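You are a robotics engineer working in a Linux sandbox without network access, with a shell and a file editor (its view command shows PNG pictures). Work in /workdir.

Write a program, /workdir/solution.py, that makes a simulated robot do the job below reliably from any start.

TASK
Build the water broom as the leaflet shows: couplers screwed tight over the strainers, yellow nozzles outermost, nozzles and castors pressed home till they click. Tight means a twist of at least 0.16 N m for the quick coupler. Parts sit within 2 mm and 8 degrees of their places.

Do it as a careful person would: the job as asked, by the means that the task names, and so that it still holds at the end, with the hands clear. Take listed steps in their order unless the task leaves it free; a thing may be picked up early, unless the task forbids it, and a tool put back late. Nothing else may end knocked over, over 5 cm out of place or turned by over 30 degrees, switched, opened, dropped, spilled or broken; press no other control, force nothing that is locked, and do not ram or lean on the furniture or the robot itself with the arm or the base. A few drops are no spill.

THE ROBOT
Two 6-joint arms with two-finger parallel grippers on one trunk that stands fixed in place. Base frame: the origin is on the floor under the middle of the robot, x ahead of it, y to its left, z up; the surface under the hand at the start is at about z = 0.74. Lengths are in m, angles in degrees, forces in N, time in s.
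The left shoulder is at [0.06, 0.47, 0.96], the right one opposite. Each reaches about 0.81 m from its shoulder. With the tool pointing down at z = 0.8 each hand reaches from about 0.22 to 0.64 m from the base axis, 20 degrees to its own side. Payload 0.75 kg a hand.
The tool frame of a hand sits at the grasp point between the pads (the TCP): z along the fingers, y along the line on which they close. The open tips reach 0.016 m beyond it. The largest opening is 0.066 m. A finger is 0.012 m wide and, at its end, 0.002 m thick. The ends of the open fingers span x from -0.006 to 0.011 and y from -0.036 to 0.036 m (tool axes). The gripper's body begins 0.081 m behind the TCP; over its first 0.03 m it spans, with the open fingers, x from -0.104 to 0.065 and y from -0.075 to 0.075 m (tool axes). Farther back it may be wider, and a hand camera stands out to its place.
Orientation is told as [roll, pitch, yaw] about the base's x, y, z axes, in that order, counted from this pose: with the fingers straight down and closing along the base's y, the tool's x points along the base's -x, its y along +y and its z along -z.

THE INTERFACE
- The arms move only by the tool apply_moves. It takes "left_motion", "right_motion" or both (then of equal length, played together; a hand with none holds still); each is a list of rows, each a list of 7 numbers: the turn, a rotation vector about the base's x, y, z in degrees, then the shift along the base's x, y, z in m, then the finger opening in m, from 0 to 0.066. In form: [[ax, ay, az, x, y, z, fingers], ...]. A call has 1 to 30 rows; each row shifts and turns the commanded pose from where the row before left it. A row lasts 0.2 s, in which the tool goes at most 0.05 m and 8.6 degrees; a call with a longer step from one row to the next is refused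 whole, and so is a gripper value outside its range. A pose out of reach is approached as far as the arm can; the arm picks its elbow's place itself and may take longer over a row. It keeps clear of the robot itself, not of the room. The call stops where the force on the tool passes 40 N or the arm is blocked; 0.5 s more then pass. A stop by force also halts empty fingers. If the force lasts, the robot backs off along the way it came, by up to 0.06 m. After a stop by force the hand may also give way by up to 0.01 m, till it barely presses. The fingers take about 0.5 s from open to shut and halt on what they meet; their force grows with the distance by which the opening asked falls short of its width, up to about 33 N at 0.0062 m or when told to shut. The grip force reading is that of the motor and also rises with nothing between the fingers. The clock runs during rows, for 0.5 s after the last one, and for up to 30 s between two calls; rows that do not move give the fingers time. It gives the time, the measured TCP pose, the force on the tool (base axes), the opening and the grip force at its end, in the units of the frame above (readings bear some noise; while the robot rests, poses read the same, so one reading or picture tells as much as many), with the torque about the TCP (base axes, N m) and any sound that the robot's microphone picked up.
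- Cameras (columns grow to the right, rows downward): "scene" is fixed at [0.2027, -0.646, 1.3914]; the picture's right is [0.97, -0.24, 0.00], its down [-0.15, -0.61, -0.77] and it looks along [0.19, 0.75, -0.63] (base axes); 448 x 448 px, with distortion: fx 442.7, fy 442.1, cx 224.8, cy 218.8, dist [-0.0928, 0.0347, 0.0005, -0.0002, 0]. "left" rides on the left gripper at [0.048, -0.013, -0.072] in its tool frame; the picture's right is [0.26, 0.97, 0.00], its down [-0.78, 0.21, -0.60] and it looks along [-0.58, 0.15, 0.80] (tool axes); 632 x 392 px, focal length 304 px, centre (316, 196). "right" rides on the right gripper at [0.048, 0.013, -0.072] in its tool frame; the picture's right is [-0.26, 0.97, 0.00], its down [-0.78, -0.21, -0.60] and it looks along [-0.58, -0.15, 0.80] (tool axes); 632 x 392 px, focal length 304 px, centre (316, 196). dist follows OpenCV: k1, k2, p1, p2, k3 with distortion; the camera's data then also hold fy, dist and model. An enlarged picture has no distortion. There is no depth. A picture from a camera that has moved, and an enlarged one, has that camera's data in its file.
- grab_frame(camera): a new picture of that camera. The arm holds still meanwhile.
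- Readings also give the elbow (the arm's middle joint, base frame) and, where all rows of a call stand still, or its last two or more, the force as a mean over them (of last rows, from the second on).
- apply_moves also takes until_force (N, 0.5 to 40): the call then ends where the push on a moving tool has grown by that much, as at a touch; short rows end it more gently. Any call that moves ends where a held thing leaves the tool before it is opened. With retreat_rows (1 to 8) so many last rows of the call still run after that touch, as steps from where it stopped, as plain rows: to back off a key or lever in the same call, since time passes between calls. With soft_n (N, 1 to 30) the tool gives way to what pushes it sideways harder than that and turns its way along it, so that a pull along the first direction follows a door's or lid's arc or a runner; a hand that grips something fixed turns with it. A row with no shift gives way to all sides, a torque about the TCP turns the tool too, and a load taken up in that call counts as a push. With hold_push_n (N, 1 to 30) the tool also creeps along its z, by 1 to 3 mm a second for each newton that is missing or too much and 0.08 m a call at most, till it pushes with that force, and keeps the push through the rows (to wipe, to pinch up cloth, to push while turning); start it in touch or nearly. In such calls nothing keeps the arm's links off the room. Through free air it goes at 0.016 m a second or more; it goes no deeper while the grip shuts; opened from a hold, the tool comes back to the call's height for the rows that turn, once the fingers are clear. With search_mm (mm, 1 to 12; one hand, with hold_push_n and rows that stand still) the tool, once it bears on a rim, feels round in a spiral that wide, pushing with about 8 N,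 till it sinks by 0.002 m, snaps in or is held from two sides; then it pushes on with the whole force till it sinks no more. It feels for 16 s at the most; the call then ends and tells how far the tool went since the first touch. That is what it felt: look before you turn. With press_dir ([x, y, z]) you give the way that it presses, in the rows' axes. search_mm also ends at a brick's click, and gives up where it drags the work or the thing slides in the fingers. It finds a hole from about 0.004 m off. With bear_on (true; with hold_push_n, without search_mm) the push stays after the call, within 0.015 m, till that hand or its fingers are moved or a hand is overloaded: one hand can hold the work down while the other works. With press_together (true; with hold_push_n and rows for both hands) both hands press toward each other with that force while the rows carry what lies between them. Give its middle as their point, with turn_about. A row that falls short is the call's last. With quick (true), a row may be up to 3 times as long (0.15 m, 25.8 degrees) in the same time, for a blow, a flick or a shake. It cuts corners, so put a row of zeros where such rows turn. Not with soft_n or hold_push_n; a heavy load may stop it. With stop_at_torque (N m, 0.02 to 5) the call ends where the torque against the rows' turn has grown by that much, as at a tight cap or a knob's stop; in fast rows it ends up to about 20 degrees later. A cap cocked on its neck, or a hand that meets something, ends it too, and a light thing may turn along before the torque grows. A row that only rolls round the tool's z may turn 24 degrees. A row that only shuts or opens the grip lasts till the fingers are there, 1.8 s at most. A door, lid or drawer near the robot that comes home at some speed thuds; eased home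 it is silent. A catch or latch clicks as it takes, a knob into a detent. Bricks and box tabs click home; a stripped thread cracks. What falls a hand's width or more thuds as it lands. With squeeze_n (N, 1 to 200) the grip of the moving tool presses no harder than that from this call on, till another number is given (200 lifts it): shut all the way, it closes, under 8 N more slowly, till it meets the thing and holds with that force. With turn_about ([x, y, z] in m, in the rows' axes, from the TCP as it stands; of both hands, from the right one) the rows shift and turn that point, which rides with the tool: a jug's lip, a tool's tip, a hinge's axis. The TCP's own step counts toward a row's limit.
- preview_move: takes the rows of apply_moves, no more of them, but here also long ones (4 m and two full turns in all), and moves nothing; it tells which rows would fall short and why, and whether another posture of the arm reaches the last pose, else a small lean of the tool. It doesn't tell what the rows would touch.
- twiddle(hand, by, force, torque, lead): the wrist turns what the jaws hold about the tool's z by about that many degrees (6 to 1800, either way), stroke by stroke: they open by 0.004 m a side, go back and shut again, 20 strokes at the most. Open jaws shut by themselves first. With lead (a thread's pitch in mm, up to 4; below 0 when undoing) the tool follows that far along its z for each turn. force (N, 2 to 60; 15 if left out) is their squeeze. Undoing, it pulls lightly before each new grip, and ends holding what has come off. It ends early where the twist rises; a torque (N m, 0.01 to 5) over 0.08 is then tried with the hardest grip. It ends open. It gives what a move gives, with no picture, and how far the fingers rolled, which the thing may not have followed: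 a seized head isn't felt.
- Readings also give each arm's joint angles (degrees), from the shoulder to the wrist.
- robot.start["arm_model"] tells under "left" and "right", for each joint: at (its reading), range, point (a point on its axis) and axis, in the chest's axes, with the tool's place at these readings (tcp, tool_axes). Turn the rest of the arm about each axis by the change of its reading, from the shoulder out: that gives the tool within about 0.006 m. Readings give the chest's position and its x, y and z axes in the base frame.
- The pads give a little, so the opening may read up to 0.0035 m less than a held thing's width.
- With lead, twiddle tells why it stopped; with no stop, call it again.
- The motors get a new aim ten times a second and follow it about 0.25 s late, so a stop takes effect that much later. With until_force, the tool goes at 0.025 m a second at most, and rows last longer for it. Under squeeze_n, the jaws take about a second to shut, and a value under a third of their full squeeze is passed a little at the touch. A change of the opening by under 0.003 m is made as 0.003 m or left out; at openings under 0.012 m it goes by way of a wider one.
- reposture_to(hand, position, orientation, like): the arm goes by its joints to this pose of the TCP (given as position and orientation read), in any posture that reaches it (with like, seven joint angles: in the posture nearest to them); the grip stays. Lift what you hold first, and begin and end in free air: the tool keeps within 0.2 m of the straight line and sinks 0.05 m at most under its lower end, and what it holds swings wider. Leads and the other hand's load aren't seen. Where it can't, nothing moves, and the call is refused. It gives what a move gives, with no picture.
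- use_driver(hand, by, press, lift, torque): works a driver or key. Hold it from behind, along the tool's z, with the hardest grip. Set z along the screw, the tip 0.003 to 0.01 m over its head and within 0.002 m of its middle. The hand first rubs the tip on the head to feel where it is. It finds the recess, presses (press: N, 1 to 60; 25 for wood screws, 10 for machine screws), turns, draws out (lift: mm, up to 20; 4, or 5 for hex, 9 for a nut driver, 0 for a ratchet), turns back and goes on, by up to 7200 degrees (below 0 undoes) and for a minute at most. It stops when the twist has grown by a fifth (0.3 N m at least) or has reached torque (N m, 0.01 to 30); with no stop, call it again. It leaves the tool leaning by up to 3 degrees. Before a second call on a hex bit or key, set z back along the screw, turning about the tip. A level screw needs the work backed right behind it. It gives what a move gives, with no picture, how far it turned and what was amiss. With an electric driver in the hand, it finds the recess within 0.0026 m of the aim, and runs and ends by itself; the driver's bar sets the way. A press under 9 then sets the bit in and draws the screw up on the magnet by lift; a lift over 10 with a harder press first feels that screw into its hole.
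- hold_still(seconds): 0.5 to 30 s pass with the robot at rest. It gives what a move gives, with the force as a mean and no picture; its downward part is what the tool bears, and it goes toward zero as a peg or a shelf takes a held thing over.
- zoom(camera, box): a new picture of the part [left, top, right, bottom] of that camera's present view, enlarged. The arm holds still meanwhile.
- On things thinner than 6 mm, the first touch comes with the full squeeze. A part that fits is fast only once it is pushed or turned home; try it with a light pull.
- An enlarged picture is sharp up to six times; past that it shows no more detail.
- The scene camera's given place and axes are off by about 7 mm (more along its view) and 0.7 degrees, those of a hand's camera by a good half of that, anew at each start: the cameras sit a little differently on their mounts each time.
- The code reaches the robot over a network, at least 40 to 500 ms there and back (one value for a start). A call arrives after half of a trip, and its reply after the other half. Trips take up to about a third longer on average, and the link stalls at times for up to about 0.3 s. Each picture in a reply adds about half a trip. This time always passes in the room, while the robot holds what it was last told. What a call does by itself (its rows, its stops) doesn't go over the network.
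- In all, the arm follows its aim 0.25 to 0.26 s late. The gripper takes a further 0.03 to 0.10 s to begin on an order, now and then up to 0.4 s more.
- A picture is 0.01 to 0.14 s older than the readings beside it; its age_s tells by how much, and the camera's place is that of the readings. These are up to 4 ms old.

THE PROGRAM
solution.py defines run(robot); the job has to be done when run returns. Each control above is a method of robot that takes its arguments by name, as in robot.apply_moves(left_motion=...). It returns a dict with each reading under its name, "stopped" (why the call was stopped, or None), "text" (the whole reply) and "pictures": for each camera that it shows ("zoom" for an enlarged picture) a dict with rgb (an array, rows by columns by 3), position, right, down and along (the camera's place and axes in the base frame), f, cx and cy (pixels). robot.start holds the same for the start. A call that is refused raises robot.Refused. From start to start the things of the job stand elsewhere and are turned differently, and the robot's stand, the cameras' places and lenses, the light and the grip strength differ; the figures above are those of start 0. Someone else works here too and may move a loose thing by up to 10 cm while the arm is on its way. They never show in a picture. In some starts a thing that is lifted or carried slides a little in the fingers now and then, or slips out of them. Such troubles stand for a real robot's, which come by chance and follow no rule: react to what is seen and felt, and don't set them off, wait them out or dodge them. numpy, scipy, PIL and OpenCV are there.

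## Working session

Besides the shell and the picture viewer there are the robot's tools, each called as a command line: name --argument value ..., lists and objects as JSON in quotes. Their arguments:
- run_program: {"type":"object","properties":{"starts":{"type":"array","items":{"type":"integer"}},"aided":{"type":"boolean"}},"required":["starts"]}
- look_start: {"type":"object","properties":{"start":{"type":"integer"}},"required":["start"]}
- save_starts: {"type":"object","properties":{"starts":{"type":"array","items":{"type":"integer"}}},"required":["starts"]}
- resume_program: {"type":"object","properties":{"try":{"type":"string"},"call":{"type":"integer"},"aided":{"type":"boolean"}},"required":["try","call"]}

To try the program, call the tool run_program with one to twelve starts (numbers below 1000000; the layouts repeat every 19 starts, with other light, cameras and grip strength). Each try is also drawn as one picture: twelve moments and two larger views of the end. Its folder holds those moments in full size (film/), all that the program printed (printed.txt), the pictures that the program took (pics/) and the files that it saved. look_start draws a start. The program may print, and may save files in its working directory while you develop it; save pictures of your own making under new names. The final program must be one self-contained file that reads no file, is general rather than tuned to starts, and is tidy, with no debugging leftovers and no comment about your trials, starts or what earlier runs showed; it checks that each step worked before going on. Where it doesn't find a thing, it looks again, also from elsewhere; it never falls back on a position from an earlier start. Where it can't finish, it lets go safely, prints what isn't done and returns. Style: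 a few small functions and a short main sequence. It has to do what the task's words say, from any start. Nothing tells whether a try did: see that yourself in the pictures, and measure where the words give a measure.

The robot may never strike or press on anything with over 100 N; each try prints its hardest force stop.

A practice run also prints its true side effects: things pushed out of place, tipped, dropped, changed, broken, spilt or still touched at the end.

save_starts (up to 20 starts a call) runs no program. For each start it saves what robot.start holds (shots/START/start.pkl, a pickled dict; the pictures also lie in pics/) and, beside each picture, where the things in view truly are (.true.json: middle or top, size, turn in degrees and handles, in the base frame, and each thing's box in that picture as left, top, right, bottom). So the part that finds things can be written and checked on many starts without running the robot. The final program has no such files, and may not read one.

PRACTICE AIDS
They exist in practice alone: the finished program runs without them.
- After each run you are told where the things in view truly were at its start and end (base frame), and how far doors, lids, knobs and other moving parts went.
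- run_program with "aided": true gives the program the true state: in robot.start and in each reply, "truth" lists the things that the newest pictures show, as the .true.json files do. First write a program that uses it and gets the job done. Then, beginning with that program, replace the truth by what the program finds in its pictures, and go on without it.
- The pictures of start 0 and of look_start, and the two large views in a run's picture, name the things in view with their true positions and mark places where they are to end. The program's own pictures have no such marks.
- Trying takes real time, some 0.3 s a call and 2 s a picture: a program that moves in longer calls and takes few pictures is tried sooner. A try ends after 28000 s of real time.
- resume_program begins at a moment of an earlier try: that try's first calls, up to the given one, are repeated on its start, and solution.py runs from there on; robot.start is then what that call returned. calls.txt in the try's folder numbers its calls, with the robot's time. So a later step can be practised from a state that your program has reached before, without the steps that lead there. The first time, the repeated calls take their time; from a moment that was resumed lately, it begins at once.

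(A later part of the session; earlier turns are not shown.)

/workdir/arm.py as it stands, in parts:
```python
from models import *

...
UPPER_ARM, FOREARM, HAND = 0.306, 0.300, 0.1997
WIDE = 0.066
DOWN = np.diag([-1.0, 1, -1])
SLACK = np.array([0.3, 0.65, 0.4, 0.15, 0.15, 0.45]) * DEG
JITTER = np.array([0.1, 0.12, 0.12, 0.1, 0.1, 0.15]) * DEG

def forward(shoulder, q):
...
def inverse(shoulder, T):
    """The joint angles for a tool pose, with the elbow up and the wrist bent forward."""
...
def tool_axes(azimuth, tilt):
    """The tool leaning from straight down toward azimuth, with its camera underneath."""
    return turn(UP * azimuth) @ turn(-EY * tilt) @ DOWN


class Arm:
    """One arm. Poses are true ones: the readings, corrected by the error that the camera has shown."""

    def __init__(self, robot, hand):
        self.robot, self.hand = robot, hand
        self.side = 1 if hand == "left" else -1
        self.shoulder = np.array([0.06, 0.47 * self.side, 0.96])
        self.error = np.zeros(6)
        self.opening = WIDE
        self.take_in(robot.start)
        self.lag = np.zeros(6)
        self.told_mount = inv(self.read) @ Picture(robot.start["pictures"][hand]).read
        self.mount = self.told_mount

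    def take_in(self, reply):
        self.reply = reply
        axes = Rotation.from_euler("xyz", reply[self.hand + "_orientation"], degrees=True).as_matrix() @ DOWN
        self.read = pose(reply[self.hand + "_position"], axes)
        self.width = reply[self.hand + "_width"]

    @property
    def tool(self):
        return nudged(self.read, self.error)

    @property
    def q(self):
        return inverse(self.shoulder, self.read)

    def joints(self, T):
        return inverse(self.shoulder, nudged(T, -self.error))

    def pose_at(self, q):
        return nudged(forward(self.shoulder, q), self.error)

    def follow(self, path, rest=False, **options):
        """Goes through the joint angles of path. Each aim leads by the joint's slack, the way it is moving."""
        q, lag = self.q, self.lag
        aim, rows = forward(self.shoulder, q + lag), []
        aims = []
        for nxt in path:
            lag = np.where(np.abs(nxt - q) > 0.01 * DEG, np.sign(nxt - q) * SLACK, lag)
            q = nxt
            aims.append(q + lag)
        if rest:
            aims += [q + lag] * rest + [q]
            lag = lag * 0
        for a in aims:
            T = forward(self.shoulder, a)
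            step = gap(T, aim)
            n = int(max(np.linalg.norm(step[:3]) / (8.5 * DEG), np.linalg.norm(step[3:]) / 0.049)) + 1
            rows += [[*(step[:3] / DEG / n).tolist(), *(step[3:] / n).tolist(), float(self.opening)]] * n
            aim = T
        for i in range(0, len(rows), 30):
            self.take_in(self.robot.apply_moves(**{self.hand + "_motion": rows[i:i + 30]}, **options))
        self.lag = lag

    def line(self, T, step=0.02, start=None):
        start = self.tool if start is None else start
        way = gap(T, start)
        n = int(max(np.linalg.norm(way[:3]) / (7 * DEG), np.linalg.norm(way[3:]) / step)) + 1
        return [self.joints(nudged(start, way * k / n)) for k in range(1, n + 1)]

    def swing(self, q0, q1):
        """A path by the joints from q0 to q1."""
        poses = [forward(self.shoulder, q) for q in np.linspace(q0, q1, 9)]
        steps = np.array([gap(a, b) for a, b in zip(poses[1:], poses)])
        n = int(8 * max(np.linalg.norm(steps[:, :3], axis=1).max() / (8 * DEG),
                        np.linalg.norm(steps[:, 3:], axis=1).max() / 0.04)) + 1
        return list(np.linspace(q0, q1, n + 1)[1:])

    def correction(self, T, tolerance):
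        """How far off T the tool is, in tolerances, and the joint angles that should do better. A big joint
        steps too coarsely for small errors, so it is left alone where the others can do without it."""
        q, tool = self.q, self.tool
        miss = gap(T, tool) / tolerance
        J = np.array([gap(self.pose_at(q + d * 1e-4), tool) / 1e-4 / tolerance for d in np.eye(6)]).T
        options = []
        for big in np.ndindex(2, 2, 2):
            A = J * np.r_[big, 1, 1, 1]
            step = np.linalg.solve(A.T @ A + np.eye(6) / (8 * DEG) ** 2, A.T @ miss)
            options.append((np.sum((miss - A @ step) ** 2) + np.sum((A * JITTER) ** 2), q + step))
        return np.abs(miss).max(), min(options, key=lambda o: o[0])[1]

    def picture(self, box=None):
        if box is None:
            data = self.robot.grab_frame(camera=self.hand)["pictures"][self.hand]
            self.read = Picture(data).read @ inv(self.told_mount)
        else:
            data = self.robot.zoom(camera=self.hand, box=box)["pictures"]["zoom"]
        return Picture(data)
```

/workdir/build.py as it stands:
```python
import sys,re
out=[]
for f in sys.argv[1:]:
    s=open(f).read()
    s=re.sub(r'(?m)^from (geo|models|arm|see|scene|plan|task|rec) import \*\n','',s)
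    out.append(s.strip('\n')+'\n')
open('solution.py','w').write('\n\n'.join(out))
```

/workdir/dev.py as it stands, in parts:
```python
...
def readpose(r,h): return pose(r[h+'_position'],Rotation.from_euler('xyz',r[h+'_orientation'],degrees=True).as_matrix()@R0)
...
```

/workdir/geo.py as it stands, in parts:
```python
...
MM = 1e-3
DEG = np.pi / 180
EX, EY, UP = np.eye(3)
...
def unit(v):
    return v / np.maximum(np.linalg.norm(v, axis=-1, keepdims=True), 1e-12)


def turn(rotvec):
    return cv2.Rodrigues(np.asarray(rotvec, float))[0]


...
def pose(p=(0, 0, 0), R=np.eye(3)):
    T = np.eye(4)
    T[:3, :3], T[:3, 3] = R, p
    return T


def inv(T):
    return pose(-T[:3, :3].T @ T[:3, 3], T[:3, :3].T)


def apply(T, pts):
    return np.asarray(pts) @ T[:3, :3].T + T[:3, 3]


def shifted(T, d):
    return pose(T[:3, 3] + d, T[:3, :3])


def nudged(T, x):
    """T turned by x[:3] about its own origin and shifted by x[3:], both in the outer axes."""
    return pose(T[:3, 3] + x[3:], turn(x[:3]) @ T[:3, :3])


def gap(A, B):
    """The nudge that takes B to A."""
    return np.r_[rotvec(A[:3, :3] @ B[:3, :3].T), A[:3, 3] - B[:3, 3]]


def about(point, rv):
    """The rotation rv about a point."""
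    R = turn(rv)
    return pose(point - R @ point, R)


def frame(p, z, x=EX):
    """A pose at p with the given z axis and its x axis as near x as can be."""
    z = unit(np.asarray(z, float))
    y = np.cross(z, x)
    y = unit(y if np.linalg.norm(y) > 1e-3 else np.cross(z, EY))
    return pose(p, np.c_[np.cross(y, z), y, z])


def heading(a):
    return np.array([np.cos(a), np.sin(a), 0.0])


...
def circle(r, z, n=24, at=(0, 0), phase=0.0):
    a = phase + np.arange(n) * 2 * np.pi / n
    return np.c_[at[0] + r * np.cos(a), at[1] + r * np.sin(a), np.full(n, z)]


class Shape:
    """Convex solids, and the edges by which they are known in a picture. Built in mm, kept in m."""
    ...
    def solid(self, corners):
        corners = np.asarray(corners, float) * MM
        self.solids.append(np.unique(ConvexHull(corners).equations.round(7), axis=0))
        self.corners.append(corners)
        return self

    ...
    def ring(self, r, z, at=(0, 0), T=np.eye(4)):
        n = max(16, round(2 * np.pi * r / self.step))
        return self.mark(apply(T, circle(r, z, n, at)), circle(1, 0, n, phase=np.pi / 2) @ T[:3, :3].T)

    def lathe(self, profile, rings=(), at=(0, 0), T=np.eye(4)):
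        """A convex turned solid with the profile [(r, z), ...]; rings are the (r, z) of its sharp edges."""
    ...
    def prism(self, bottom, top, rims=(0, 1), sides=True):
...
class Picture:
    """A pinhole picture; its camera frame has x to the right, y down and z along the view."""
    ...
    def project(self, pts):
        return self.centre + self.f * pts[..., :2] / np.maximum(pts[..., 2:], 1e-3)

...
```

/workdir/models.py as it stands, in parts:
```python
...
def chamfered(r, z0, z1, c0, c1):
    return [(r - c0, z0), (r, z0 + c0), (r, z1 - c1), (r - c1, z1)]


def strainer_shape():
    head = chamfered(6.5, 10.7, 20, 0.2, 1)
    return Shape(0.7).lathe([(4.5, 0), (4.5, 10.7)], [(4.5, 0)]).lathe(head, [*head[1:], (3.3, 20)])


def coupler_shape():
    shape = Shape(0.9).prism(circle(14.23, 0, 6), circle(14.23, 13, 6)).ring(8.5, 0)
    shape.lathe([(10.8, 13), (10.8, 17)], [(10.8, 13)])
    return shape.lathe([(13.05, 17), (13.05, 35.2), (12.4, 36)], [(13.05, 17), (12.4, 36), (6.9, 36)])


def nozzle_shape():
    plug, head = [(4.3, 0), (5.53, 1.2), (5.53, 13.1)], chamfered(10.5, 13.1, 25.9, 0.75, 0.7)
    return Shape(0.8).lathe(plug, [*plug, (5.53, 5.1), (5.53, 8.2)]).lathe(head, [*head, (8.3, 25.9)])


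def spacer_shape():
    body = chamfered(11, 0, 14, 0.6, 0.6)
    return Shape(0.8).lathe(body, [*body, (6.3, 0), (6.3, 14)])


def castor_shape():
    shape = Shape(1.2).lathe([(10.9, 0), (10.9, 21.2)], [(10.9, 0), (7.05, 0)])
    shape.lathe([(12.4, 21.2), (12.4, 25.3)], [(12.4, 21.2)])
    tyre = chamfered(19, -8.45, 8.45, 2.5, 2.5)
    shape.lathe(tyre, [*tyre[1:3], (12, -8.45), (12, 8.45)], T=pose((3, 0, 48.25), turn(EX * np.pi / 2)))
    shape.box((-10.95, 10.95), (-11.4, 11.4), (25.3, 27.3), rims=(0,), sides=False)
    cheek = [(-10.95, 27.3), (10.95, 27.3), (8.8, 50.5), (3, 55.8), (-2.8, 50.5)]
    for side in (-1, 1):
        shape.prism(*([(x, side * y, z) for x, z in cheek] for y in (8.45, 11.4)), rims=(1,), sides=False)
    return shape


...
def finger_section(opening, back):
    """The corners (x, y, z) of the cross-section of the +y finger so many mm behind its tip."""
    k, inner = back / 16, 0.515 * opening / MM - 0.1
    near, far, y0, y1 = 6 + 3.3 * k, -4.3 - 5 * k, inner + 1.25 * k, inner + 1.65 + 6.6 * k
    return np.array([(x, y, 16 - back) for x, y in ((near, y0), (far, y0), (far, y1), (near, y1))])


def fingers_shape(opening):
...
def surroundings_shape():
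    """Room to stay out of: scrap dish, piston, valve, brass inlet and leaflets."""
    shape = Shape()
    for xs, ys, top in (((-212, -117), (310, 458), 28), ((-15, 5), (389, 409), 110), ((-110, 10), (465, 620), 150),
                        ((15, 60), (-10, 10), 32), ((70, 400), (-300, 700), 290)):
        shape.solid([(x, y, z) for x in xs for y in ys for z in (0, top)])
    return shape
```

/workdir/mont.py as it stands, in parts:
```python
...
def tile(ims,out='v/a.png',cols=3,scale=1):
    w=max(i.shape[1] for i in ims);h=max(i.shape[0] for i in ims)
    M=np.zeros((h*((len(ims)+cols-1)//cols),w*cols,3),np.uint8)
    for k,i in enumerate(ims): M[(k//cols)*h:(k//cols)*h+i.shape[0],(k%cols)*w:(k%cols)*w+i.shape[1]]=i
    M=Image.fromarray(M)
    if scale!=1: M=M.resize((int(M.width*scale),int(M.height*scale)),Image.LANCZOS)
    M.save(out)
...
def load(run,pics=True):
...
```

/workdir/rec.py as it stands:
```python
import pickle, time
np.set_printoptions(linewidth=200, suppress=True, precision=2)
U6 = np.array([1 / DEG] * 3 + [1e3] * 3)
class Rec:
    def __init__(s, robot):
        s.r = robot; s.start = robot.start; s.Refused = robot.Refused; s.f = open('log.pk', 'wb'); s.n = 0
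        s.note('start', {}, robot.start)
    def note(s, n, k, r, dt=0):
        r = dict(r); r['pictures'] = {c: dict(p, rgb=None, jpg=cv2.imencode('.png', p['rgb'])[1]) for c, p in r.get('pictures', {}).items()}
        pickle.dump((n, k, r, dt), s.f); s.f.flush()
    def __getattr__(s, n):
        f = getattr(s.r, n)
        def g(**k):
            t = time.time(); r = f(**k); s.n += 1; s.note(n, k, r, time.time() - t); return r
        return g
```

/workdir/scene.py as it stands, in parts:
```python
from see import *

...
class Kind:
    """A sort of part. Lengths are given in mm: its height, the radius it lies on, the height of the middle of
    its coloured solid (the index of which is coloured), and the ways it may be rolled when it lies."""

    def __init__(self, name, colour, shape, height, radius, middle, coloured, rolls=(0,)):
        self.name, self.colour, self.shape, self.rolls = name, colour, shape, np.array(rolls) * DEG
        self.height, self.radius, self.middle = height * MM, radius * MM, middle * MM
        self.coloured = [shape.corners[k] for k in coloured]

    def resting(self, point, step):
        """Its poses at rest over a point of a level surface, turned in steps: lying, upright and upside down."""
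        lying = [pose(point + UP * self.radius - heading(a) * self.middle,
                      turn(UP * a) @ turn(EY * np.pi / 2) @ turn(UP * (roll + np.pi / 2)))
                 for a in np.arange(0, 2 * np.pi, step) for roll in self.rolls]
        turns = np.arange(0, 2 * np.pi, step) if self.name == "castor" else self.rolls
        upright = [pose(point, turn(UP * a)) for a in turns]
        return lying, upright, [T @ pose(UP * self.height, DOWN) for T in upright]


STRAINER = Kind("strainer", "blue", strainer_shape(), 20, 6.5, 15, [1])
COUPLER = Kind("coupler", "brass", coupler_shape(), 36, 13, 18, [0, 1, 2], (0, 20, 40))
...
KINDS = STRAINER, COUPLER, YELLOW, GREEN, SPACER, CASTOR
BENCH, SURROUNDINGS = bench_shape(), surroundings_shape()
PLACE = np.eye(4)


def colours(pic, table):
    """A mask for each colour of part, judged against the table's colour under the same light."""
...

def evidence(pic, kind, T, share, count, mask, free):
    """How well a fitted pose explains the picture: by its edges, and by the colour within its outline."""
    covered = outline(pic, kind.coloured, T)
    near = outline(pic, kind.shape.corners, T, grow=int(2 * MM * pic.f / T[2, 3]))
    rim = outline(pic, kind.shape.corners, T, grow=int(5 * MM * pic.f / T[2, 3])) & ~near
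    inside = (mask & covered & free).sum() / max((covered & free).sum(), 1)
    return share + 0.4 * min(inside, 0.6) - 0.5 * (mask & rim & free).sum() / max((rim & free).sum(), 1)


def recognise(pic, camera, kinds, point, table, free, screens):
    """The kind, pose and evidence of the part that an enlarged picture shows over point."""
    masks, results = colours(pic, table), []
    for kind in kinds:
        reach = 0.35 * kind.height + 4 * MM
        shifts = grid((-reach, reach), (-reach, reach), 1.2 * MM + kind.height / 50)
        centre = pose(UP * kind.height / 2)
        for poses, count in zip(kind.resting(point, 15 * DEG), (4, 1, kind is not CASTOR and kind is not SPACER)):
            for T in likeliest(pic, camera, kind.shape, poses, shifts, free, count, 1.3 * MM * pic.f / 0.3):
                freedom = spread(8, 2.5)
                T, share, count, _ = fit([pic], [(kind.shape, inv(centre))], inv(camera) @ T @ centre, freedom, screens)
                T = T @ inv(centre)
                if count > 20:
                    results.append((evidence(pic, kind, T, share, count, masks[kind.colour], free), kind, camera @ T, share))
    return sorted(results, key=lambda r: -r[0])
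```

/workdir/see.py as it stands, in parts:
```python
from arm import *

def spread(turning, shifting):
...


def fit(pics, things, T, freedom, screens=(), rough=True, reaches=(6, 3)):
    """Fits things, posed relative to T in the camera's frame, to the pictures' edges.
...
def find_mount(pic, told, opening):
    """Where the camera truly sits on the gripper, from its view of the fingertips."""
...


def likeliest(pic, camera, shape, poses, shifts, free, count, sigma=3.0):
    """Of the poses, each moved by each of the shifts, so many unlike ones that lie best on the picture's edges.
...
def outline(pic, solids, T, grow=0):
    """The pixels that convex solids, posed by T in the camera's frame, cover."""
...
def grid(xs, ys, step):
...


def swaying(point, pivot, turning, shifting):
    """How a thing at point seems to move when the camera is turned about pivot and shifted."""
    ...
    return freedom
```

```bash
cd /workdir; python3 - <<'EOF'
s=open('models.py').read()
a=s.index('def strainer_shape'); b=s.index('def castor_shape')
s=s[:a]+'''def strainer_shape():
    head = chamfered(6.7, 11, 20.2, 0.2, 1)
    return Shape(0.7).lathe([(4.7, 0), (4.7, 11)], [(4.7, 0)]).lathe(head, [*head[1:], (3.45, 20.2)])


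def coupler_shape():
    shape = Shape(0.9).prism(circle(14, 0, 6), circle(14, 12.85, 6)).ring(9.1, 0)
    shape.lathe([(10.9, 12.85), (10.9, 16.75)], [(10.9, 12.85)])
    return shape.lathe([(12.85, 16.75), (12.85, 34.8), (12.2, 35.5)], [(12.85, 16.75), (12.2, 35.5), (6.85, 35.5)])


def nozzle_shape():
    plug, head = [(4.3, 0), (5.5, 1.2), (5.5, 13)], chamfered(10.5, 13, 26.15, 0.85, 1)
    return Shape(0.8).lathe(plug, [*plug, (5.5, 5.15), (5.5, 8.2)]).lathe(head, [*head, (8.3, 26.15)])


def spacer_shape():
    body = [(10.9, 0), (10.9, 13.7)]
    return Shape(0.8).lathe(body, [*body, (6.37, 0), (6.37, 13.7)])


'''+s[b:]
s=s.replace('''((15, 60), (-10, 10), 32), ((70, 400), (-300, 700), 290)):
        shape.solid([(x, y, z) for x in xs for y in ys for z in (0, top)])
    return shape''','''((15, 60), (-10, 10), 32)):
        shape.solid([(x, y, z) for x in xs for y in ys for z in (0, top)])
    return shape.solid([(x, y, z) for x, z in ((60, 0), (160, 280), (400, 0)) for y in (-300, 700)])''')
s+='''

def hand_points(opening):
    """Points all over the gripper, in the tool's frame."""
    pts = []
    for back in (0, 2, 5, 9, 14, 20, 27, 35, 44, 54, 65, 76, 88):
        corners = finger_section(opening, back)
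        for a, b in zip(corners, np.roll(corners, 1, 0)):
            row = np.linspace(a, b, int(np.linalg.norm(b - a) / (3 + back / 10)) + 2)[1:]
            pts += [row, row * [1, -1, 1]]
    for lo, hi in BODY:
        axes = [np.linspace(a, b, int((b - a) / 12) + 2) for a, b in zip(lo, hi)]
        block = np.stack(np.meshgrid(*axes), -1).reshape(-1, 3)
        pts.append(block[(np.isclose(block, lo) | np.isclose(block, hi)).any(1)])
    return np.vstack(pts) * MM
'''
s=s.replace('''def hand_points''','''BODY = (((-30, -75, -115), (30, 75, -81)), ((28, -30, -105), (66, 30, -66)), ((-105, -25, -145), (-30, 25, -90)),
        ((-35, -40, -230), (35, 40, -115)))


def hand_points''')
open('models.py','w').write(s)

s=open('arm.py').read()
a=s.index('class Arm')
s=s[:a]+'''class Arm:
    """One arm. Its poses are in the bench's frame, and corrected by the error that its camera has shown."""

    def __init__(self, robot, hand):
        self.robot, self.hand = robot, hand
        self.side = 1 if hand == "left" else -1
        self.shoulder = np.array([0.06, 0.47 * self.side, 0.96])
        self.base, self.error, self.lag = pose((0, 0, -0.74)), np.zeros(6), np.zeros(6)
        self.opening, self.held, self.parked = WIDE, None, False
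        self.take_in(robot.start)
        first = Picture(robot.start["pictures"][hand])
        self.told_mount = inv(self.read) @ first.read
        self.mount = find_mount(first, self.told_mount, self.width)

    def take_in(self, reply):
        axes = Rotation.from_euler("xyz", reply[self.hand + "_orientation"], degrees=True).as_matrix() @ DOWN
        self.read = pose(reply[self.hand + "_position"], axes)
        self.width, self.reply = reply[self.hand + "_width"], reply

    @property
    def tool(self):
        return self.base @ nudged(self.read, self.error)

    @property
    def camera(self):
        return self.tool @ self.mount

    @property
    def q(self):
        return inverse(self.shoulder, self.read)

    def correct(self, camera):
        """Takes in where the camera was seen to be."""
        self.error = gap(inv(self.base) @ camera @ inv(self.mount), self.read)

    def joints(self, T):
        return inverse(self.shoulder, nudged(inv(self.base) @ T, -self.error))

    def pose_at(self, q):
        return self.base @ nudged(forward(self.shoulder, q), self.error)

    def bearing(self, point):
        return np.arctan2(*(point - apply(self.base, self.shoulder))[1::-1])

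    def ease(self, T):
        """How many degrees the joints keep from their limits, a stretched elbow and a straight wrist at T."""
        q = self.joints(T) / DEG
        return np.minimum(q - JOINT_LOW, JOINT_HIGH - q).min()

    def follow(self, path, rest=False, **options):
        """Goes through path, a list of joint angles, or of finger openings to take up on the way. Each aim leads
        by the joint's slack the way it is moving; with rest it is taken back at the end, lest the joint creep on."""
        q, lag, aims = self.q, self.lag, []
        aim, rows = forward(self.shoulder, q + lag), []
        for step in path:
            if np.ndim(step):
                lag, q = np.where(np.abs(step - q) > 0.01 * DEG, np.sign(step - q) * SLACK, lag), step
            else:
                self.opening = float(step)
            aims.append((q + lag, self.opening))
        if rest:
            aims, lag = aims + [aims[-1], aims[-1], (q, self.opening)], 0 * lag
        for angles, opening in aims:
            step, aim = gap(forward(self.shoulder, angles), aim), forward(self.shoulder, angles)
            n = int(max(np.linalg.norm(step[:3]) / (8.5 * DEG), np.linalg.norm(step[3:]) / 0.049)) + 1
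            rows += [[*(step[:3] / DEG / n).tolist(), *(step[3:] / n).tolist(), opening]] * n
        self.lag, self.parked = lag, False
        for i in range(0, len(rows), 30):
            self.take_in(self.robot.apply_moves(**{self.hand + "_motion": rows[i:i + 30]}, **options))
            if self.reply["stopped"]:
                self.lag = 0 * lag
                return False
        return True

    def line(self, T, step=0.02, start=None):
        """A straight path to T."""
        start = self.tool if start is None else start
        way = gap(T, start)
        n = int(max(np.linalg.norm(way[:3]) / (7 * DEG), np.linalg.norm(way[3:]) / step)) + 1
        return [self.joints(nudged(start, way * k / n)) for k in range(1, n + 1)]

    def swing(self, q0, q1):
        """A path by the joints from q0 to q1."""
        poses = [forward(self.shoulder, q) for q in np.linspace(q0, q1, 9)]
        steps = np.array([gap(a, b) for a, b in zip(poses[1:], poses)])
        n = int(8 * max(np.linalg.norm(steps[:, :3], axis=1).max() / (8 * DEG),
                        np.linalg.norm(steps[:, 3:], axis=1).max() / 0.04)) + 1
        return list(np.linspace(q0, q1, n + 1)[1:])

    def travel(self, T):
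        """A path to T that rises over everything on the bench, crosses, and comes straight down."""
        body = hand_points(WIDE)[::3]

        def shortfall(pose_):
            return max(0, CRUISE - apply(pose_, body)[:, 2].min()) + (0.02 if self.held else 0)

        up, over = (shifted(P, UP * shortfall(P)) for P in (self.tool, T))
        across = self.swing(self.joints(up), self.joints(over))
        for q in across[:-1]:
            P = self.pose_at(q)
            q[1] -= shortfall(P) / np.linalg.norm(P[:3, 3] - apply(self.base, self.shoulder))
        return self.line(up, 0.03) + across + self.line(T, 0.025, over)

    def correction(self, T, tolerance):
        """How far off T the tool is, in tolerances, and the joint angles that should do better. A big joint
        steps too coarsely for small errors, so it is left alone where the others can do without it."""
        q, tool = self.q, self.tool
        miss = gap(T, tool) / tolerance
        J = np.array([gap(self.pose_at(q + d * 1e-4), tool) / 1e-4 / tolerance for d in np.eye(6)]).T
        options = []
        for big in np.ndindex(2, 2, 2):
            A = J * np.r_[big, 1, 1, 1]
            step = np.linalg.solve(A.T @ A + np.eye(6) / (8 * DEG) ** 2, A.T @ miss)
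            options.append((np.sum((miss - A @ step) ** 2) + np.sum((A * JITTER) ** 2), q + step))
        return np.abs(miss).max(), min(options, key=lambda o: o[0])[1]

    def settle(self, T, tolerance, tries=5):
        for _ in range(tries):
            miss, q = self.correction(T, tolerance)
            if miss < 1:
                return True
            self.follow([q], rest=True)
        return self.correction(T, tolerance)[0] < 1

    def picture(self):
        pic = Picture(self.robot.grab_frame(camera=self.hand)["pictures"][self.hand])
        self.read = pic.read @ inv(self.told_mount)
        return pic

    def enlarged(self, pic, point, radius):
        """An enlarged part of the present view pic, round a ball."""
        seen = apply(inv(self.camera), point)
        half = np.clip(radius * pic.f / max(seen[2], 0.02) / pic.size[1], 1 / 12, 1 / 2) * pic.size
        middle = np.clip(pic.project(seen), half, pic.size - half)
        box = [int(round(v)) for v in (*(middle - half), *(middle + half))]
        return Picture(self.robot.zoom(camera=self.hand, box=box)["pictures"]["zoom"])
'''
s=s.replace('from models import *','from see import *').replace('''WIDE = 0.066
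''','''WIDE = 0.066
CRUISE = 0.125
JOINT_LOW, JOINT_HIGH = np.array([-120, -50, 27, -172, 6, -172]), np.array([120, 78, 160, 172, 122, 172])
''')
open('arm.py','w').write(s)
s=open('see.py').read().replace('from arm import *','from models import *'); open('see.py','w').write(s)

s=open('scene.py').read().replace('from see import *','from arm import *')
s=s.replace('''    its coloured solid (the index of which is coloured), and the ways it may be rolled when it lies."""

    def __init__(self, name, colour, shape, height, radius, middle, coloured, rolls=(0,)):
        self.name, self.colour, self.shape, self.rolls = name, colour, shape, np.array(rolls) * DEG
        self.height, self.radius, self.middle = height * MM, radius * MM, middle * MM
        self.coloured = [shape.corners[k] for k in coloured]
''','''    its coloured solids, the height and radius at which it is gripped, and the lowest that fingertips may reach."""

    def __init__(self, name, colour, shape, coloured, sizes, rolls=(0,)):
        self.name, self.colour, self.shape, self.rolls = name, colour, shape, np.array(rolls) * DEG
        self.height, self.radius, self.middle, self.grip, self.girth, self.low = np.array(sizes) * MM
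        self.coloured = [shape.corners[k] for k in coloured]
''')
a=s.index('STRAINER = '); b=s.index('KINDS = ')
s=s[:a]+'''STRAINER = Kind("strainer", "blue", strainer_shape(), [1], (20, 6.6, 15, 16, 6.7, 11.5))
COUPLER = Kind("coupler", "brass", coupler_shape(), [0, 1, 2], (35.5, 12.7, 18, 26, 12.85, 15), (0, 20, 40))
YELLOW = Kind("yellow nozzle", "yellow", nozzle_shape(), [1], (26, 10.5, 19.5, 19.5, 10.5, 14))
GREEN = Kind("green nozzle", "green", nozzle_shape(), [1], (26, 10.5, 19.5, 19.5, 10.5, 14))
SPACER = Kind("spacer", "red", spacer_shape(), [0], (14, 11, 7, 7, 10.9, 2.5))
CASTOR = Kind("castor", "black", castor_shape(), [0, 1, 2], (67, 12, 33, 10, 10.9, 1), (0, 180))
'''+s[b:]
a=s.index('def recognise')
s=s[:a]+'''def fit_part(pics, camera, kind, T, freedom, screens, rough=True):
    """Fits a part, starting from the pose T. Gives the pose, the share of edge points found and their number."""
    centre = pose(UP * kind.height / 2)
    T, share, count, _ = fit(pics, [(kind.shape, inv(centre))], inv(camera) @ T @ centre, freedom, screens, rough)
    return camera @ T @ inv(centre), share, count


def recognise(pic, camera, kinds, point, table, free, screens):
    """The evidence for, kind and pose of the part that an enlarged picture most likely shows over point."""
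    masks, results = colours(pic, table), [(0, None, None)]
    sigma = 1.3 * MM * pic.f / np.linalg.norm(point - camera[:3, 3])

    def try_out(kind, T):
        T, share, count = fit_part([pic], camera, kind, T, spread(8, 2.5), screens)
        if count > 40:
            results.append((evidence(pic, kind, inv(camera) @ T, share, masks[kind.colour], free), kind, T))

    for kind in kinds:
        reach = 0.35 * kind.height + 4 * MM
        shifts = grid((-reach, reach), (-reach, reach), 1.2 * MM + kind.height / 50)
        for poses, count in zip(kind.resting(point, 15 * DEG), (4, 1, kind not in (CASTOR, SPACER))):
            for T in likeliest(pic, camera, kind.shape, poses, shifts, free, count, sigma):
                try_out(kind, T)
    for _ in range(3):
        best, kind, T = max(results, key=lambda r: r[0])
        if kind is None or best > SURE:
            break
        for axis in np.r_[np.eye(3), -np.eye(3)]:
            try_out(kind, about(apply(T, UP * kind.height / 2), T[:3, :3] @ axis * 18 * DEG) @ T)
        if max(r[0] for r in results) < best + 0.03:
            break
    return max(results, key=lambda r: r[0])


class Part:
    def __init__(self, kind, T):
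        self.kind, self.T, self.seat, self.failures = kind, T, None, 0

    @property
    def centre(self):
        return apply(self.T, UP * self.kind.height / 2)


def support(point):
    """The point of the table or of a plate that lies under point."""
    on_plate = -0.181 < point[0] < -0.089 and 0.033 < abs(point[1]) < 0.217
    return np.r_[point[:2], 0.017 * on_plate]


class View:
    """A picture from a hand's camera. The bench's edges in it show where the camera truly is."""

    def __init__(self, arm, parts=(), turning=1.0, shifting=3.0):
        self.arm, self.pic = arm, arm.picture()
        self.fingers = (fingers_shape(arm.width), inv(arm.mount), MM)
        self.held = [(arm.held.kind.shape, inv(arm.camera) @ arm.tool @ arm.grip, 2 * MM)] if arm.held else []
        self.fitted = [(p.kind.shape, p.T) for p in parts if p.seat is not None]
        self.sure = self.register([self.pic], turning, shifting)

    def register(self, pics, turning, shifting, rough=True):
        arm, T = self.arm, inv(self.arm.camera)
        freedom = swaying(T[:3, 3], inv(arm.mount)[:3, 3], turning, shifting)
        T, self.share, self.count, _ = fit(pics, [(BENCH, PLACE)] + self.fitted, T, freedom, [self.fingers] + self.held, rough)
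        if self.share > 0.62 and self.count > 120:
            arm.correct(inv(T))
            return True
        return False

    def free(self, pic):
        return ~outline(pic, self.fingers[0].corners, self.fingers[1], int(pic.f / 70))

    def screens(self):
        return [self.fingers, (BENCH, inv(self.arm.camera), -MM)]

    def table_colour(self):
        pic, T = self.pic, inv(self.arm.camera)
        pts = apply(T, grid(*AREA, 0.008))
        uv = pic.project(pts[pts[:, 2] > 0.02])
        uv = uv[pic.inside(uv)]
        bare = self.free(pic) & ~outline(pic, BENCH.corners + SURROUNDINGS.corners, T)
        colour = np.log(np.array([pic.smooth[v, u] for u, v in uv.astype(int) if bare[v, u]]).reshape(-1, 3) + 6)
        if len(colour) > 20:
            self.arm.table = np.median(colour, 0)
        return self.arm.table

    def spots(self):
        """The colours and places of the patches that may be parts."""
        pic, camera = self.pic, self.arm.camera
        T, found = inv(camera), []
        masks = colours(pic, self.table_colour())
        free = self.free(pic) & ~outline(pic, SURROUNDINGS.corners, T)
        tops = [corners[corners[:, 2] > 0.016] for corners in BENCH.corners if corners[:, 0].min() < -0.15]
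        masks["black"] &= ~outline(pic, BENCH.corners, T, 1) | outline(pic, tops, T)
        scale = pic.f * MM / camera[2, 3] * 0.85
        for colour, size, least in (("blue", 4, 0.1), ("red", 7, 0.15), ("green", 6, 0.15), ("brass", 8, 0.15),
                                    ("black", 15, 0.13)):
            blur = cv2.GaussianBlur((masks[colour] & free).astype(np.float32), (0, 0), size * scale)
            for v, u in np.argwhere((blur > least) & (blur == cv2.dilate(blur, np.ones((int(3 * size * scale) | 1,) * 2)))):
                ray = camera[:3, :3] @ pic.ray((u, v))
                hits = [camera[:3, 3] + ray * (z + 0.014 - camera[2, 3]) / ray[2] for z in (0.017, 0)]
                point = support(hits[0]) if support(hits[0])[2] else hits[1] * [1, 1, 0]
                inside = all(lo < x < hi for x, (lo, hi) in zip(point, AREA))
                if inside and ray[2] < -0.7 * np.linalg.norm(ray):
                    found.append((colour, point))
        return found

    def identify(self, kinds, point):
        size = max(kind.height for kind in kinds)
        pic = self.arm.enlarged(self.pic, point + UP * 0.012, 0.6 * size + 0.012)
        return recognise(pic, self.arm.camera, kinds, point, self.arm.table, self.free(pic), self.screens())

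    def shows(self, point, radius):
        """Whether a ball is wholly in sight."""
        uv = self.pic.project(apply(inv(self.arm.camera), point + circle(radius, 0, 12)))
        return self.pic.inside(uv).all() and self.free(self.pic)[tuple(uv.astype(int).T[::-1])].all()
'''
s=s.replace('T, share, count, mask, free)','T, share, mask, free)').replace('PLACE = np.eye(4)\n','PLACE = np.eye(4)\nAREA = (-0.305, 0.055), (-0.285, 0.44)\nLIKELY, SURE = 0.8, 0.97\n')
open('scene.py','w').write(s)
EOF
cat > plan.py <<'EOF'
from scene import *


# ---------------------------------------------------------------- choosing grasps

class Obstacles:
    """The table, the bench and the parts, as convex solids."""

    def __init__(self, parts):
        things = [(BENCH, PLACE), (SURROUNDINGS, PLACE)] + [(p.kind.shape, p.T) for p in parts]
        self.planes = [planes @ inv(T) for shape, T in things for planes in shape.solids]
        corners = [apply(T, c) for shape, T in things for c in shape.corners]
        self.lo, self.hi = (np.array([f(c, 0) for c in corners]) + d for f, d in ((np.min, -0.012), (np.max, 0.012)))

    def room(self, pts, margin=0.0):
        """The least room that the points have beyond their margins, up to a few mm."""
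        room = np.minimum(pts[:, 2] + MM - margin, 5 * MM).min()
        margin = margin * np.ones(len(pts))
        for k in np.flatnonzero(((self.lo < pts.max(0)) & (self.hi > pts.min(0))).all(1)):
            near = ((pts > self.lo[k]) & (pts < self.hi[k])).all(1)
            if near.any():
                planes = self.planes[k]
                room = min(room, ((pts[near] @ planes[:, :3].T + planes[:, 3]).max(1) - margin[near]).min())
        return room


@functools.lru_cache(None)
def hand_cloud(opening, back=0.0):
    """The gripper's points, with those that it sweeps when it backs off, and the margin that each should keep."""
    pts = hand_points(opening)
    margin = 1.5 * MM + 0.03 * (0.016 - pts[:, 2])
    if back:
        return np.r_[pts, pts[::2] - UP * back], np.r_[margin, margin[::2]]
    return pts, margin


def hand_room(obstacles, T, opening, back=0.0):
    pts, margin = hand_cloud(round(opening, 4), back)
    return obstacles.room(apply(T, pts), margin)


def grasp_pose(kind, tilt, depth, around=0.0):
    """The tool in the part's frame, tilted against its axis, with the axis so deep between the fingertips."""
    R = tool_axes(around, tilt)
    drop = -min(R[2] @ [x * MM, 0, depth] for x in (-4.3, 6))
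    height = max(kind.grip, kind.low + drop) if abs(tilt) < 70 * DEG else kind.grip
    return pose(UP * height - R[:, 2] * (0.016 - depth), R)


def usable(arm, T):
    """The joints' ease at T and above it, where the tool points down enough."""
    if T[2, 2] > -np.cos(66 * DEG) or abs(T[2, 1]) > 0.45:
        return -1
    return min(arm.ease(T), arm.ease(shifted(T, UP * 0.05)) + 1, arm.ease(shifted(T, UP * 0.12)) + 5)


def merit(ease, room):
    return min(ease, 12) / 12 + min(room, 4 * MM) / (2 * MM) - 3 * (room < 0)


Grasp = collections.namedtuple("Grasp", "merit arm tilt depth G opening")
DEPTHS = 9 * MM, 6.5 * MM, 4 * MM
BACK_OFF = 0.04


def grasps(arm, kind, T, obstacles, tilts):
    """The best way to take a part at T for each of the tilts."""
    found = []
    level = np.arctan2(-T[2, 1], -T[2, 0])
    upright = abs(T[2, 2]) > 0.8
    arounds = np.arange(24) * 15 * DEG if upright else level + np.r_[0, 12, -12, 24, -24, 180, 168, 192] * DEG
    for tilt in tilts:
        options = []
        for around in arounds:
            ease = usable(arm, T @ grasp_pose(kind, tilt, DEPTHS[0], around))
            for depth, spare in itertools.product(DEPTHS, (12 * MM, 7 * MM)) if ease > 0 else ():
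                G, opening = grasp_pose(kind, tilt, depth, around), 2 * kind.girth + spare
                room = hand_room(obstacles, T @ G, opening, BACK_OFF)
                worth = merit(ease, room) + (depth + spare) / (6 * MM) - 3 * abs((T @ G)[2, 1])
                options.append(Grasp(worth, arm, tilt, depth, G, opening))
                if room > 3 * MM or room < -12 * MM:
                    break
        found += [max(options, key=lambda g: g.merit)] if options else []
    return found


def setting(grasp, kind, T, obstacles, headings):
    """The merit and tool pose of the best way to set a part down at T, turned about the vertical by a heading."""
    options = [(-99, None)]
    for a in headings:
        tool = about(T[:3, 3], UP * a) @ T @ grasp.G
        ease = usable(grasp.arm, tool)
        if ease > 0:
            room = hand_room(obstacles, tool, 2 * kind.girth + 8 * MM, BACK_OFF)
            options.append((merit(ease, room) + ease / 100, tool))
    return max(options, key=lambda o: o[0])
EOF
sed -i '1i import collections\nimport functools\nimport itertools\n' geo.py
cat > task.py <<'EOF'
from plan import *


def overview(arm, point, distance=0.33):
    """A tool pose from which the camera sees a point of the table as steeply as the arm's reach allows."""
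    for tilt in range(-20, 50, 5):
        R = tool_axes(arm.bearing(point), tilt * DEG)
        T = pose(point - R @ apply(arm.mount, unit(np.array([0.03, -0.27, 1])) * distance), R)
        if arm.ease(T) > 5:
            break
    return T


class Job:
    def __init__(self, robot):
        self.arms = [Arm(robot, "left"), Arm(robot, "right")]
        self.parts = []

    def go(self, arm, T, *more, rest=True):
        """Parks the other arm, and brings this one to T over everything."""
        for other in self.arms:
            if other is not arm and not other.parked:
                self.park(other)
        return arm.follow(arm.travel(T) + list(more), rest)

    def park(self, arm):
        arm.follow(arm.travel(arm.base @ pose((0.27, 0.47 * arm.side, 1.05), DOWN)))
        arm.parked = True

    def find_bench(self):
        for k, arm in enumerate(self.arms):
            point = np.array([0.5, 0.08, 0]) if k == 0 else np.array([-0.05, -0.08, 0])
            self.go(arm, overview(arm, point))
            pic, camera = arm.picture(), arm.camera
            fingers = (fingers_shape(arm.width), inv(arm.mount), MM)
            free = ~outline(pic, fingers[0].corners, fingers[1], 4)
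            near = (np.array([0.57, 0.07, 0]), 0.12, 0.2) if k == 0 else (np.zeros(3), 0.06, 0.06)
            poses = [pose(near[0], turn(UP * a * DEG)) for a in range(-12, 13, 3)]
            shifts = grid((-near[1], near[1]), (-near[2], near[2]), 0.005)
            fits = []
            for T in likeliest(pic, camera, BENCH, poses, shifts, free, 4):
                T = inv(camera) @ T
                fits.append(fit([pic], [(BENCH, PLACE)], T, spread(3, 6), [fingers], reaches=(6, 3, 3)))
            T, share, count, _ = max(fits, key=lambda f: (f[1] - 0.5) * f[2])
            if k == 0:
                B = camera @ T
                base = inv(pose(B[:3, 3] * [1, 1, 0], turn(UP * np.arctan2(B[1, 0], B[0, 0])))) @ arm.base
                for each in self.arms:
                    each.base = base
            arm.correct(inv(T))
            say('bench', arm.hand, share, count, arm.error * U6, inv(arm.base)[:3, 3] * 1e3)
            self.scan(arm)

    def scan(self, arm):
        """Adds the parts that the camera shows now and that are not known yet."""
        view = View(arm, self.parts)
        for colour, point in view.spots():
            kinds = [kind for kind in KINDS if kind.colour == colour or (colour, kind) == ("brass", YELLOW)]
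            size = kinds[0].height

            def known(point, reach):
                return any(p.kind in kinds and np.linalg.norm((p.centre - point)[:2]) < reach for p in self.parts)

            if not known(point, 0.5 * size + 0.002) and view.shows(point + UP * 0.012, 0.6 * size):
                score, kind, T = view.identify(kinds, point)
                say('  spot', colour, point * 1e3, round(score, 2), kind and kind.name)
                if score > LIKELY and not known(Part(kind, T).centre, 0.012):
                    self.parts.append(Part(kind, T))

    def survey(self):
        for arm, places in ((self.arms[1], ((-0.05, -0.22), (-0.22, -0.2), (-0.22, -0.05))),
                            (self.arms[0], ((-0.22, 0.08), (-0.22, 0.25), (-0.05, 0.28), (-0.05, 0.12)))):
            for x, y in places:
                self.go(arm, overview(arm, np.array([x, y, 0])))
                self.scan(arm)
EOF
cat > e2.py <<'EOF'
def say(*a):
    print(f'[{REC.n}]', *a, file=LOG, flush=True)
def run(robot):
    global REC, LOG
    LOG = open('say.txt', 'w'); REC = robot = Rec(robot); job = Job(robot)
    t0 = time.process_time()
    job.find_bench(); job.survey()
    print(collections.Counter(p.kind.name for p in job.parts), time.process_time() - t0)
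    pickle.dump(dict(parts=[(p.kind.name, p.T) for p in job.parts], arms=[(a.base, a.error, a.mount, a.told_mount, a.table) for a in job.arms]), open('state.pkl', 'wb'))
    if abs(robot.start['left_position'][0] - 0.37) < 1e-3:
        L, R = job.arms
        job.park(L)
        R.follow(R.travel(R.base @ pose((0.35, -0.12, 0.97), tool_axes(1.2, 0.9))))
        for roll in (-100, -10, 80):
            L.follow(L.travel(L.base @ pose((0.42, 0.14, 0.9), tool_axes(roll * DEG, 0))), True)
            R.picture()
EOF
python3 build.py geo.py models.py see.py arm.py scene.py plan.py task.py rec.py e2.py; python3 -c "import solution"
```

```text
(no output)
```

run_program --starts '[0,16,17]'

```text
start 0: the program ran to its end; ended at 83 s after 49 calls; force stops 0; side effects: none; picture: runs/010_start0/film.png
truly, at the start (base frame, m): jet strainer middle [0.485, 0.117, 0.75], turned 96.0 degrees; jet strainer middle [0.374, 0.276, 0.75], turned 76.0 degrees; jet strainer middle [0.279, -0.112, 0.75], turned -61.0 degrees; jet strainer middle [0.445, -0.008, 0.747], turned -171.0 degrees; height spacer middle [0.41, 0.031, 0.764], turned -53.0 degrees; height spacer middle [0.449, -0.122, 0.764], turned -177.0 degrees; quick coupler middle [0.509, 0.215, 0.753], turned 146.0 degrees; quick coupler middle [0.309, 0.05, 0.753], turned 97.0 degrees; quick coupler middle [0.339, -0.082, 0.753], turned -76.0 degrees; quick coupler middle [0.384, 0.133, 0.77], turned 93.0 degrees; yellow nozzle middle [0.471, -0.004, 0.75], turned 24.0 degrees; green nozzle middle [0.271, -0.044, 0.75], turned 176.0 degrees; green nozzle middle [0.345, -0.248, 0.75], turned -136.0 degrees; yellow nozzle middle [0.408, -0.264, 0.75], turned -82.0 degrees; swivel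 castor middle [0.28, 0.007, 0.752], turned -150.0 degrees; swivel castor middle [0.522, -0.236, 0.752], turned -103.0 degrees
truly, at the end (base frame, m): jet strainer middle [0.485, 0.117, 0.75], turned 96.0 degrees; jet strainer middle [0.374, 0.276, 0.75], turned 76.0 degrees; jet strainer middle [0.279, -0.112, 0.75], turned -61.0 degrees; jet strainer middle [0.445, -0.008, 0.747], turned -171.0 degrees; height spacer middle [0.41, 0.031, 0.764], turned -53.0 degrees; height spacer middle [0.449, -0.122, 0.764], turned -177.0 degrees; quick coupler middle [0.509, 0.215, 0.753], turned 146.0 degrees; quick coupler middle [0.309, 0.05, 0.753], turned 97.0 degrees; quick coupler middle [0.339, -0.082, 0.753], turned -76.0 degrees; quick coupler middle [0.384, 0.133, 0.77], turned 93.0 degrees; yellow nozzle middle [0.471, -0.004, 0.75], turned 24.0 degrees; green nozzle middle [0.271, -0.044, 0.75], turned 176.0 degrees; green nozzle middle [0.345, -0.248, 0.75], turned -136.0 degrees; yellow nozzle middle [0.408, -0.264, 0.75], turned -82.0 degrees; swivel castor middle [0.28, 0.007, 0.752], turned -150.0 degrees; swivel castor middle [0.522, -0.236, 0.752], turned -103.0 degrees
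Counter({'strainer': 4, 'coupler': 4, 'spacer': 2, 'green nozzle': 2, 'yellow nozzle': 2, 'castor': 1}) 24.571383984999997

start 16: the program ran to its end; ended at 74 s after 40 calls; force stops 0; side effects: none; picture: runs/010_start16/film.png
truly, at the start (base frame, m): jet strainer middle [0.339, 0.02, 0.75], turned 41.0 degrees; jet strainer middle [0.322, 0.131, 0.75], turned 177.0 degrees; jet strainer middle [0.326, -0.109, 0.75], turned 57.0 degrees; jet strainer middle [0.503, 0.0, 0.75], turned 48.0 degrees; height spacer middle [0.503, -0.048, 0.751], turned 55.0 degrees; height spacer middle [0.36, -0.032, 0.751], turned -104.0 degrees; quick coupler middle [0.43, 0.16, 0.77], turned -101.0 degrees; quick coupler middle [0.311, 0.09, 0.753], turned 155.0 degrees; quick coupler middle [0.421, 0.282, 0.753], turned -170.0 degrees; quick coupler middle [0.442, 0.008, 0.753], turned 15.0 degrees; yellow nozzle middle [0.329, 0.257, 0.75], turned 146.0 degrees; green nozzle middle [0.29, 0.022, 0.75], turned 126.0 degrees; green nozzle middle [0.559, -0.251, 0.75], turned 119.0 degrees; yellow nozzle middle [0.378, -0.273, 0.75], turned -115.0 degrees; swivel castor middle [0.444, 0.08, 0.769], turned 104.0 degrees; swivel castor middle [0.312, -0.202, 0.752], turned -97.0 degrees
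truly, at the end (base frame, m): jet strainer middle [0.322, 0.131, 0.75], turned 177.0 degrees; jet strainer middle [0.326, -0.109, 0.75], turned 57.0 degrees; jet strainer middle [0.503, 0.0, 0.75], turned 48.0 degrees; height spacer middle [0.503, -0.048, 0.751], turned 55.0 degrees; height spacer middle [0.36, -0.032, 0.751], turned -104.0 degrees; quick coupler middle [0.43, 0.16, 0.77], turned -101.0 degrees; quick coupler middle [0.311, 0.09, 0.753], turned 155.0 degrees; quick coupler middle [0.421, 0.282, 0.753], turned -170.0 degrees; quick coupler middle [0.442, 0.008, 0.753], turned 15.0 degrees; yellow nozzle middle [0.329, 0.257, 0.75], turned 146.0 degrees; yellow nozzle middle [0.378, -0.273, 0.75], turned -115.0 degrees; swivel castor middle [0.444, 0.08, 0.769], turned 104.0 degrees; swivel castor middle [0.312, -0.202, 0.752], turned -97.0 degrees; spray bar middle [0.572, -0.005, 0.777], turned -90.0 degrees; broom leaflet middle [0.724, -0.04, 0.873], turned -91.0 degrees; scrap dish middle [0.385, 0.38, 0.752], turned -90.0 degrees
Counter({'strainer': 4, 'coupler': 4, 'spacer': 2, 'castor': 2, 'green nozzle': 2, 'yellow nozzle': 2}) 27.454561153

start 17: the program ran to its end; ended at 80 s after 42 calls; force stops 0; side effects: none; picture: runs/010_start17/film.png
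truly, at the start (base frame, m): jet strainer middle [0.479, 0.068, 0.75], turned 110.0 degrees; jet strainer middle [0.476, 0.161, 0.75], turned -107.0 degrees; jet strainer middle [0.503, 0.033, 0.75], turned 81.0 degrees; jet strainer middle [0.286, -0.195, 0.75], turned 38.0 degrees; height spacer middle [0.313, 0.173, 0.747], turned -14.0 degrees; height spacer middle [0.323, -0.12, 0.747], turned -76.0 degrees; quick coupler middle [0.318, 0.26, 0.753], turned -81.0 degrees; quick coupler middle [0.355, 0.192, 0.761], turned -156.0 degrees; quick coupler middle [0.347, -0.04, 0.753], turned 16.0 degrees; quick coupler middle [0.417, -0.08, 0.77], turned 20.0 degrees; yellow nozzle middle [0.272, 0.168, 0.75], turned 86.0 degrees; green nozzle middle [0.566, 0.31, 0.75], turned -121.0 degrees; green nozzle middle [0.387, -0.213, 0.75], turned -30.0 degrees; yellow nozzle middle [0.297, 0.012, 0.75], turned 120.0 degrees; swivel castor middle [0.443, -0.005, 0.769], turned -32.0 degrees; swivel castor middle [0.455, -0.199, 0.759], turned -8.0 degrees
truly, at the end (base frame, m): jet strainer middle [0.479, 0.068, 0.75], turned 110.0 degrees; jet strainer middle [0.476, 0.161, 0.75], turned -107.0 degrees; jet strainer middle [0.503, 0.033, 0.75], turned 81.0 degrees; jet strainer middle [0.286, -0.195, 0.75], turned 38.0 degrees; height spacer middle [0.313, 0.173, 0.747], turned -14.0 degrees; height spacer middle [0.323, -0.12, 0.747], turned -76.0 degrees; quick coupler middle [0.318, 0.26, 0.753], turned -81.0 degrees; quick coupler middle [0.355, 0.192, 0.761], turned -156.0 degrees; quick coupler middle [0.347, -0.04, 0.753], turned 16.0 degrees; quick coupler middle [0.417, -0.08, 0.77], turned 20.0 degrees; yellow nozzle middle [0.272, 0.168, 0.75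], turned 86.0 degrees; green nozzle middle [0.566, 0.31, 0.75], turned -121.0 degrees; green nozzle middle [0.387, -0.213, 0.75], turned -30.0 degrees; yellow nozzle middle [0.297, 0.012, 0.75], turned 120.0 degrees; swivel castor middle [0.443, -0.005, 0.769], turned -32.0 degrees; swivel castor middle [0.455, -0.199, 0.759], turned -8.0 degrees
Counter({'strainer': 4, 'coupler': 3, 'spacer': 2, 'green nozzle': 2, 'castor': 2, 'yellow nozzle': 2}) 32.296715154000005
```

```bash
cd /workdir; grep -E "bench|spot" runs/010_start0/say.txt | awk '$0~/bench/ || $(NF-1)<0.95 || $(NF-2)<0.95 && $(NF-2)>0 && $(NF-2)!~/\]/' | head -30; echo; grep -E "brass|black" runs/010_start17/say.txt; cat > t8.py <<'EOF'
from dev import draw,tile,load,pickle,np,readpose
from plan import *
S=pickle.load(open('runs/010_start0/state.pkl','rb')); L=load('010_start0'); ims=[]
A=S['arms']
for i,e in enumerate(L):
    if e[0]=='grab_frame' and i>len(L)-8:
        r=L[i-1][2]; pic=Picture(e[2]['pictures']['right'])
        C=A[1][0]@nudged(pic.read@inv(A[1][3]),A[1][1])@A[1][2]; T=A[0][0]@nudged(readpose(r,'left'),A[0][1])
        im=cv2.convertScaleAbs(np.sqrt(pic.rgb/255.)*255); im=cv2.resize(im,None,fx=2,fy=2)
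        for lo,hi in BODY:
            for a in itertools.product(*zip(lo,hi)):
                for k in range(3):
                    b=list(a); b[k]=hi[k]; uv=pic.project(apply(inv(C)@T,np.array([a,b])*MM))*2
                    cv2.line(im,*[tuple(int(x) for x in p) for p in uv],(0,255,255),1)
        for u,v in pic.project(apply(inv(C)@T,[c*[1,s,1]*MM for b in (0,20,44,65,88) for c in finger_section(0.066,b) for s in (-1,1)]))*2: cv2.circle(im,(int(u),int(v)),2,(255,0,0),-1)
        ims.append(im[::-1,::-1][:,300:964])
tile(ims,cols=3)
EOF
python3 t8.py
```

```text
[3] bench left 0.87818545 1000 [-1.86  2.18 -0.04  8.66  7.41 -0.57] [552.18  -2.97 740.  ]
[11] bench right 0.9013388 1005 [ 0.97  1.79 -3.02 -0.6   3.68  0.47] [552.18  -2.97 740.  ]
[14]   spot red [-139.64   41.25    0.  ] 0.7 spacer
[21]   spot red [-135.9    42.84    0.  ] 0.77 spacer

[10]   spot brass [-210.29  -76.35    0.  ] 0.9 coupler
[15]   spot brass [-124.02 -122.25   17.  ] 0.98 coupler
[18]   spot black [ -95.25 -226.41    0.  ] 0.92 castor
[23]   spot black [-123.93  -73.43   17.  ] 0.97 castor
[27]   spot brass [-250.51  -38.84    0.  ] 1.06 yellow nozzle
[28]   spot brass [-196.12  149.94    0.  ] 0.54 coupler
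[32]   spot brass [-224.38  203.92    0.  ] 1.03 coupler
[33]   spot brass [-278.48  115.85    0.  ] 1.01 yellow nozzle
[34]   spot brass [-196.32  147.78    0.  ] 0.61 coupler
[37]   spot brass [-198.51  144.4     0.  ] 0.51 coupler
[38]   spot black [-190.46  169.93    0.  ] 0.34 castor
```

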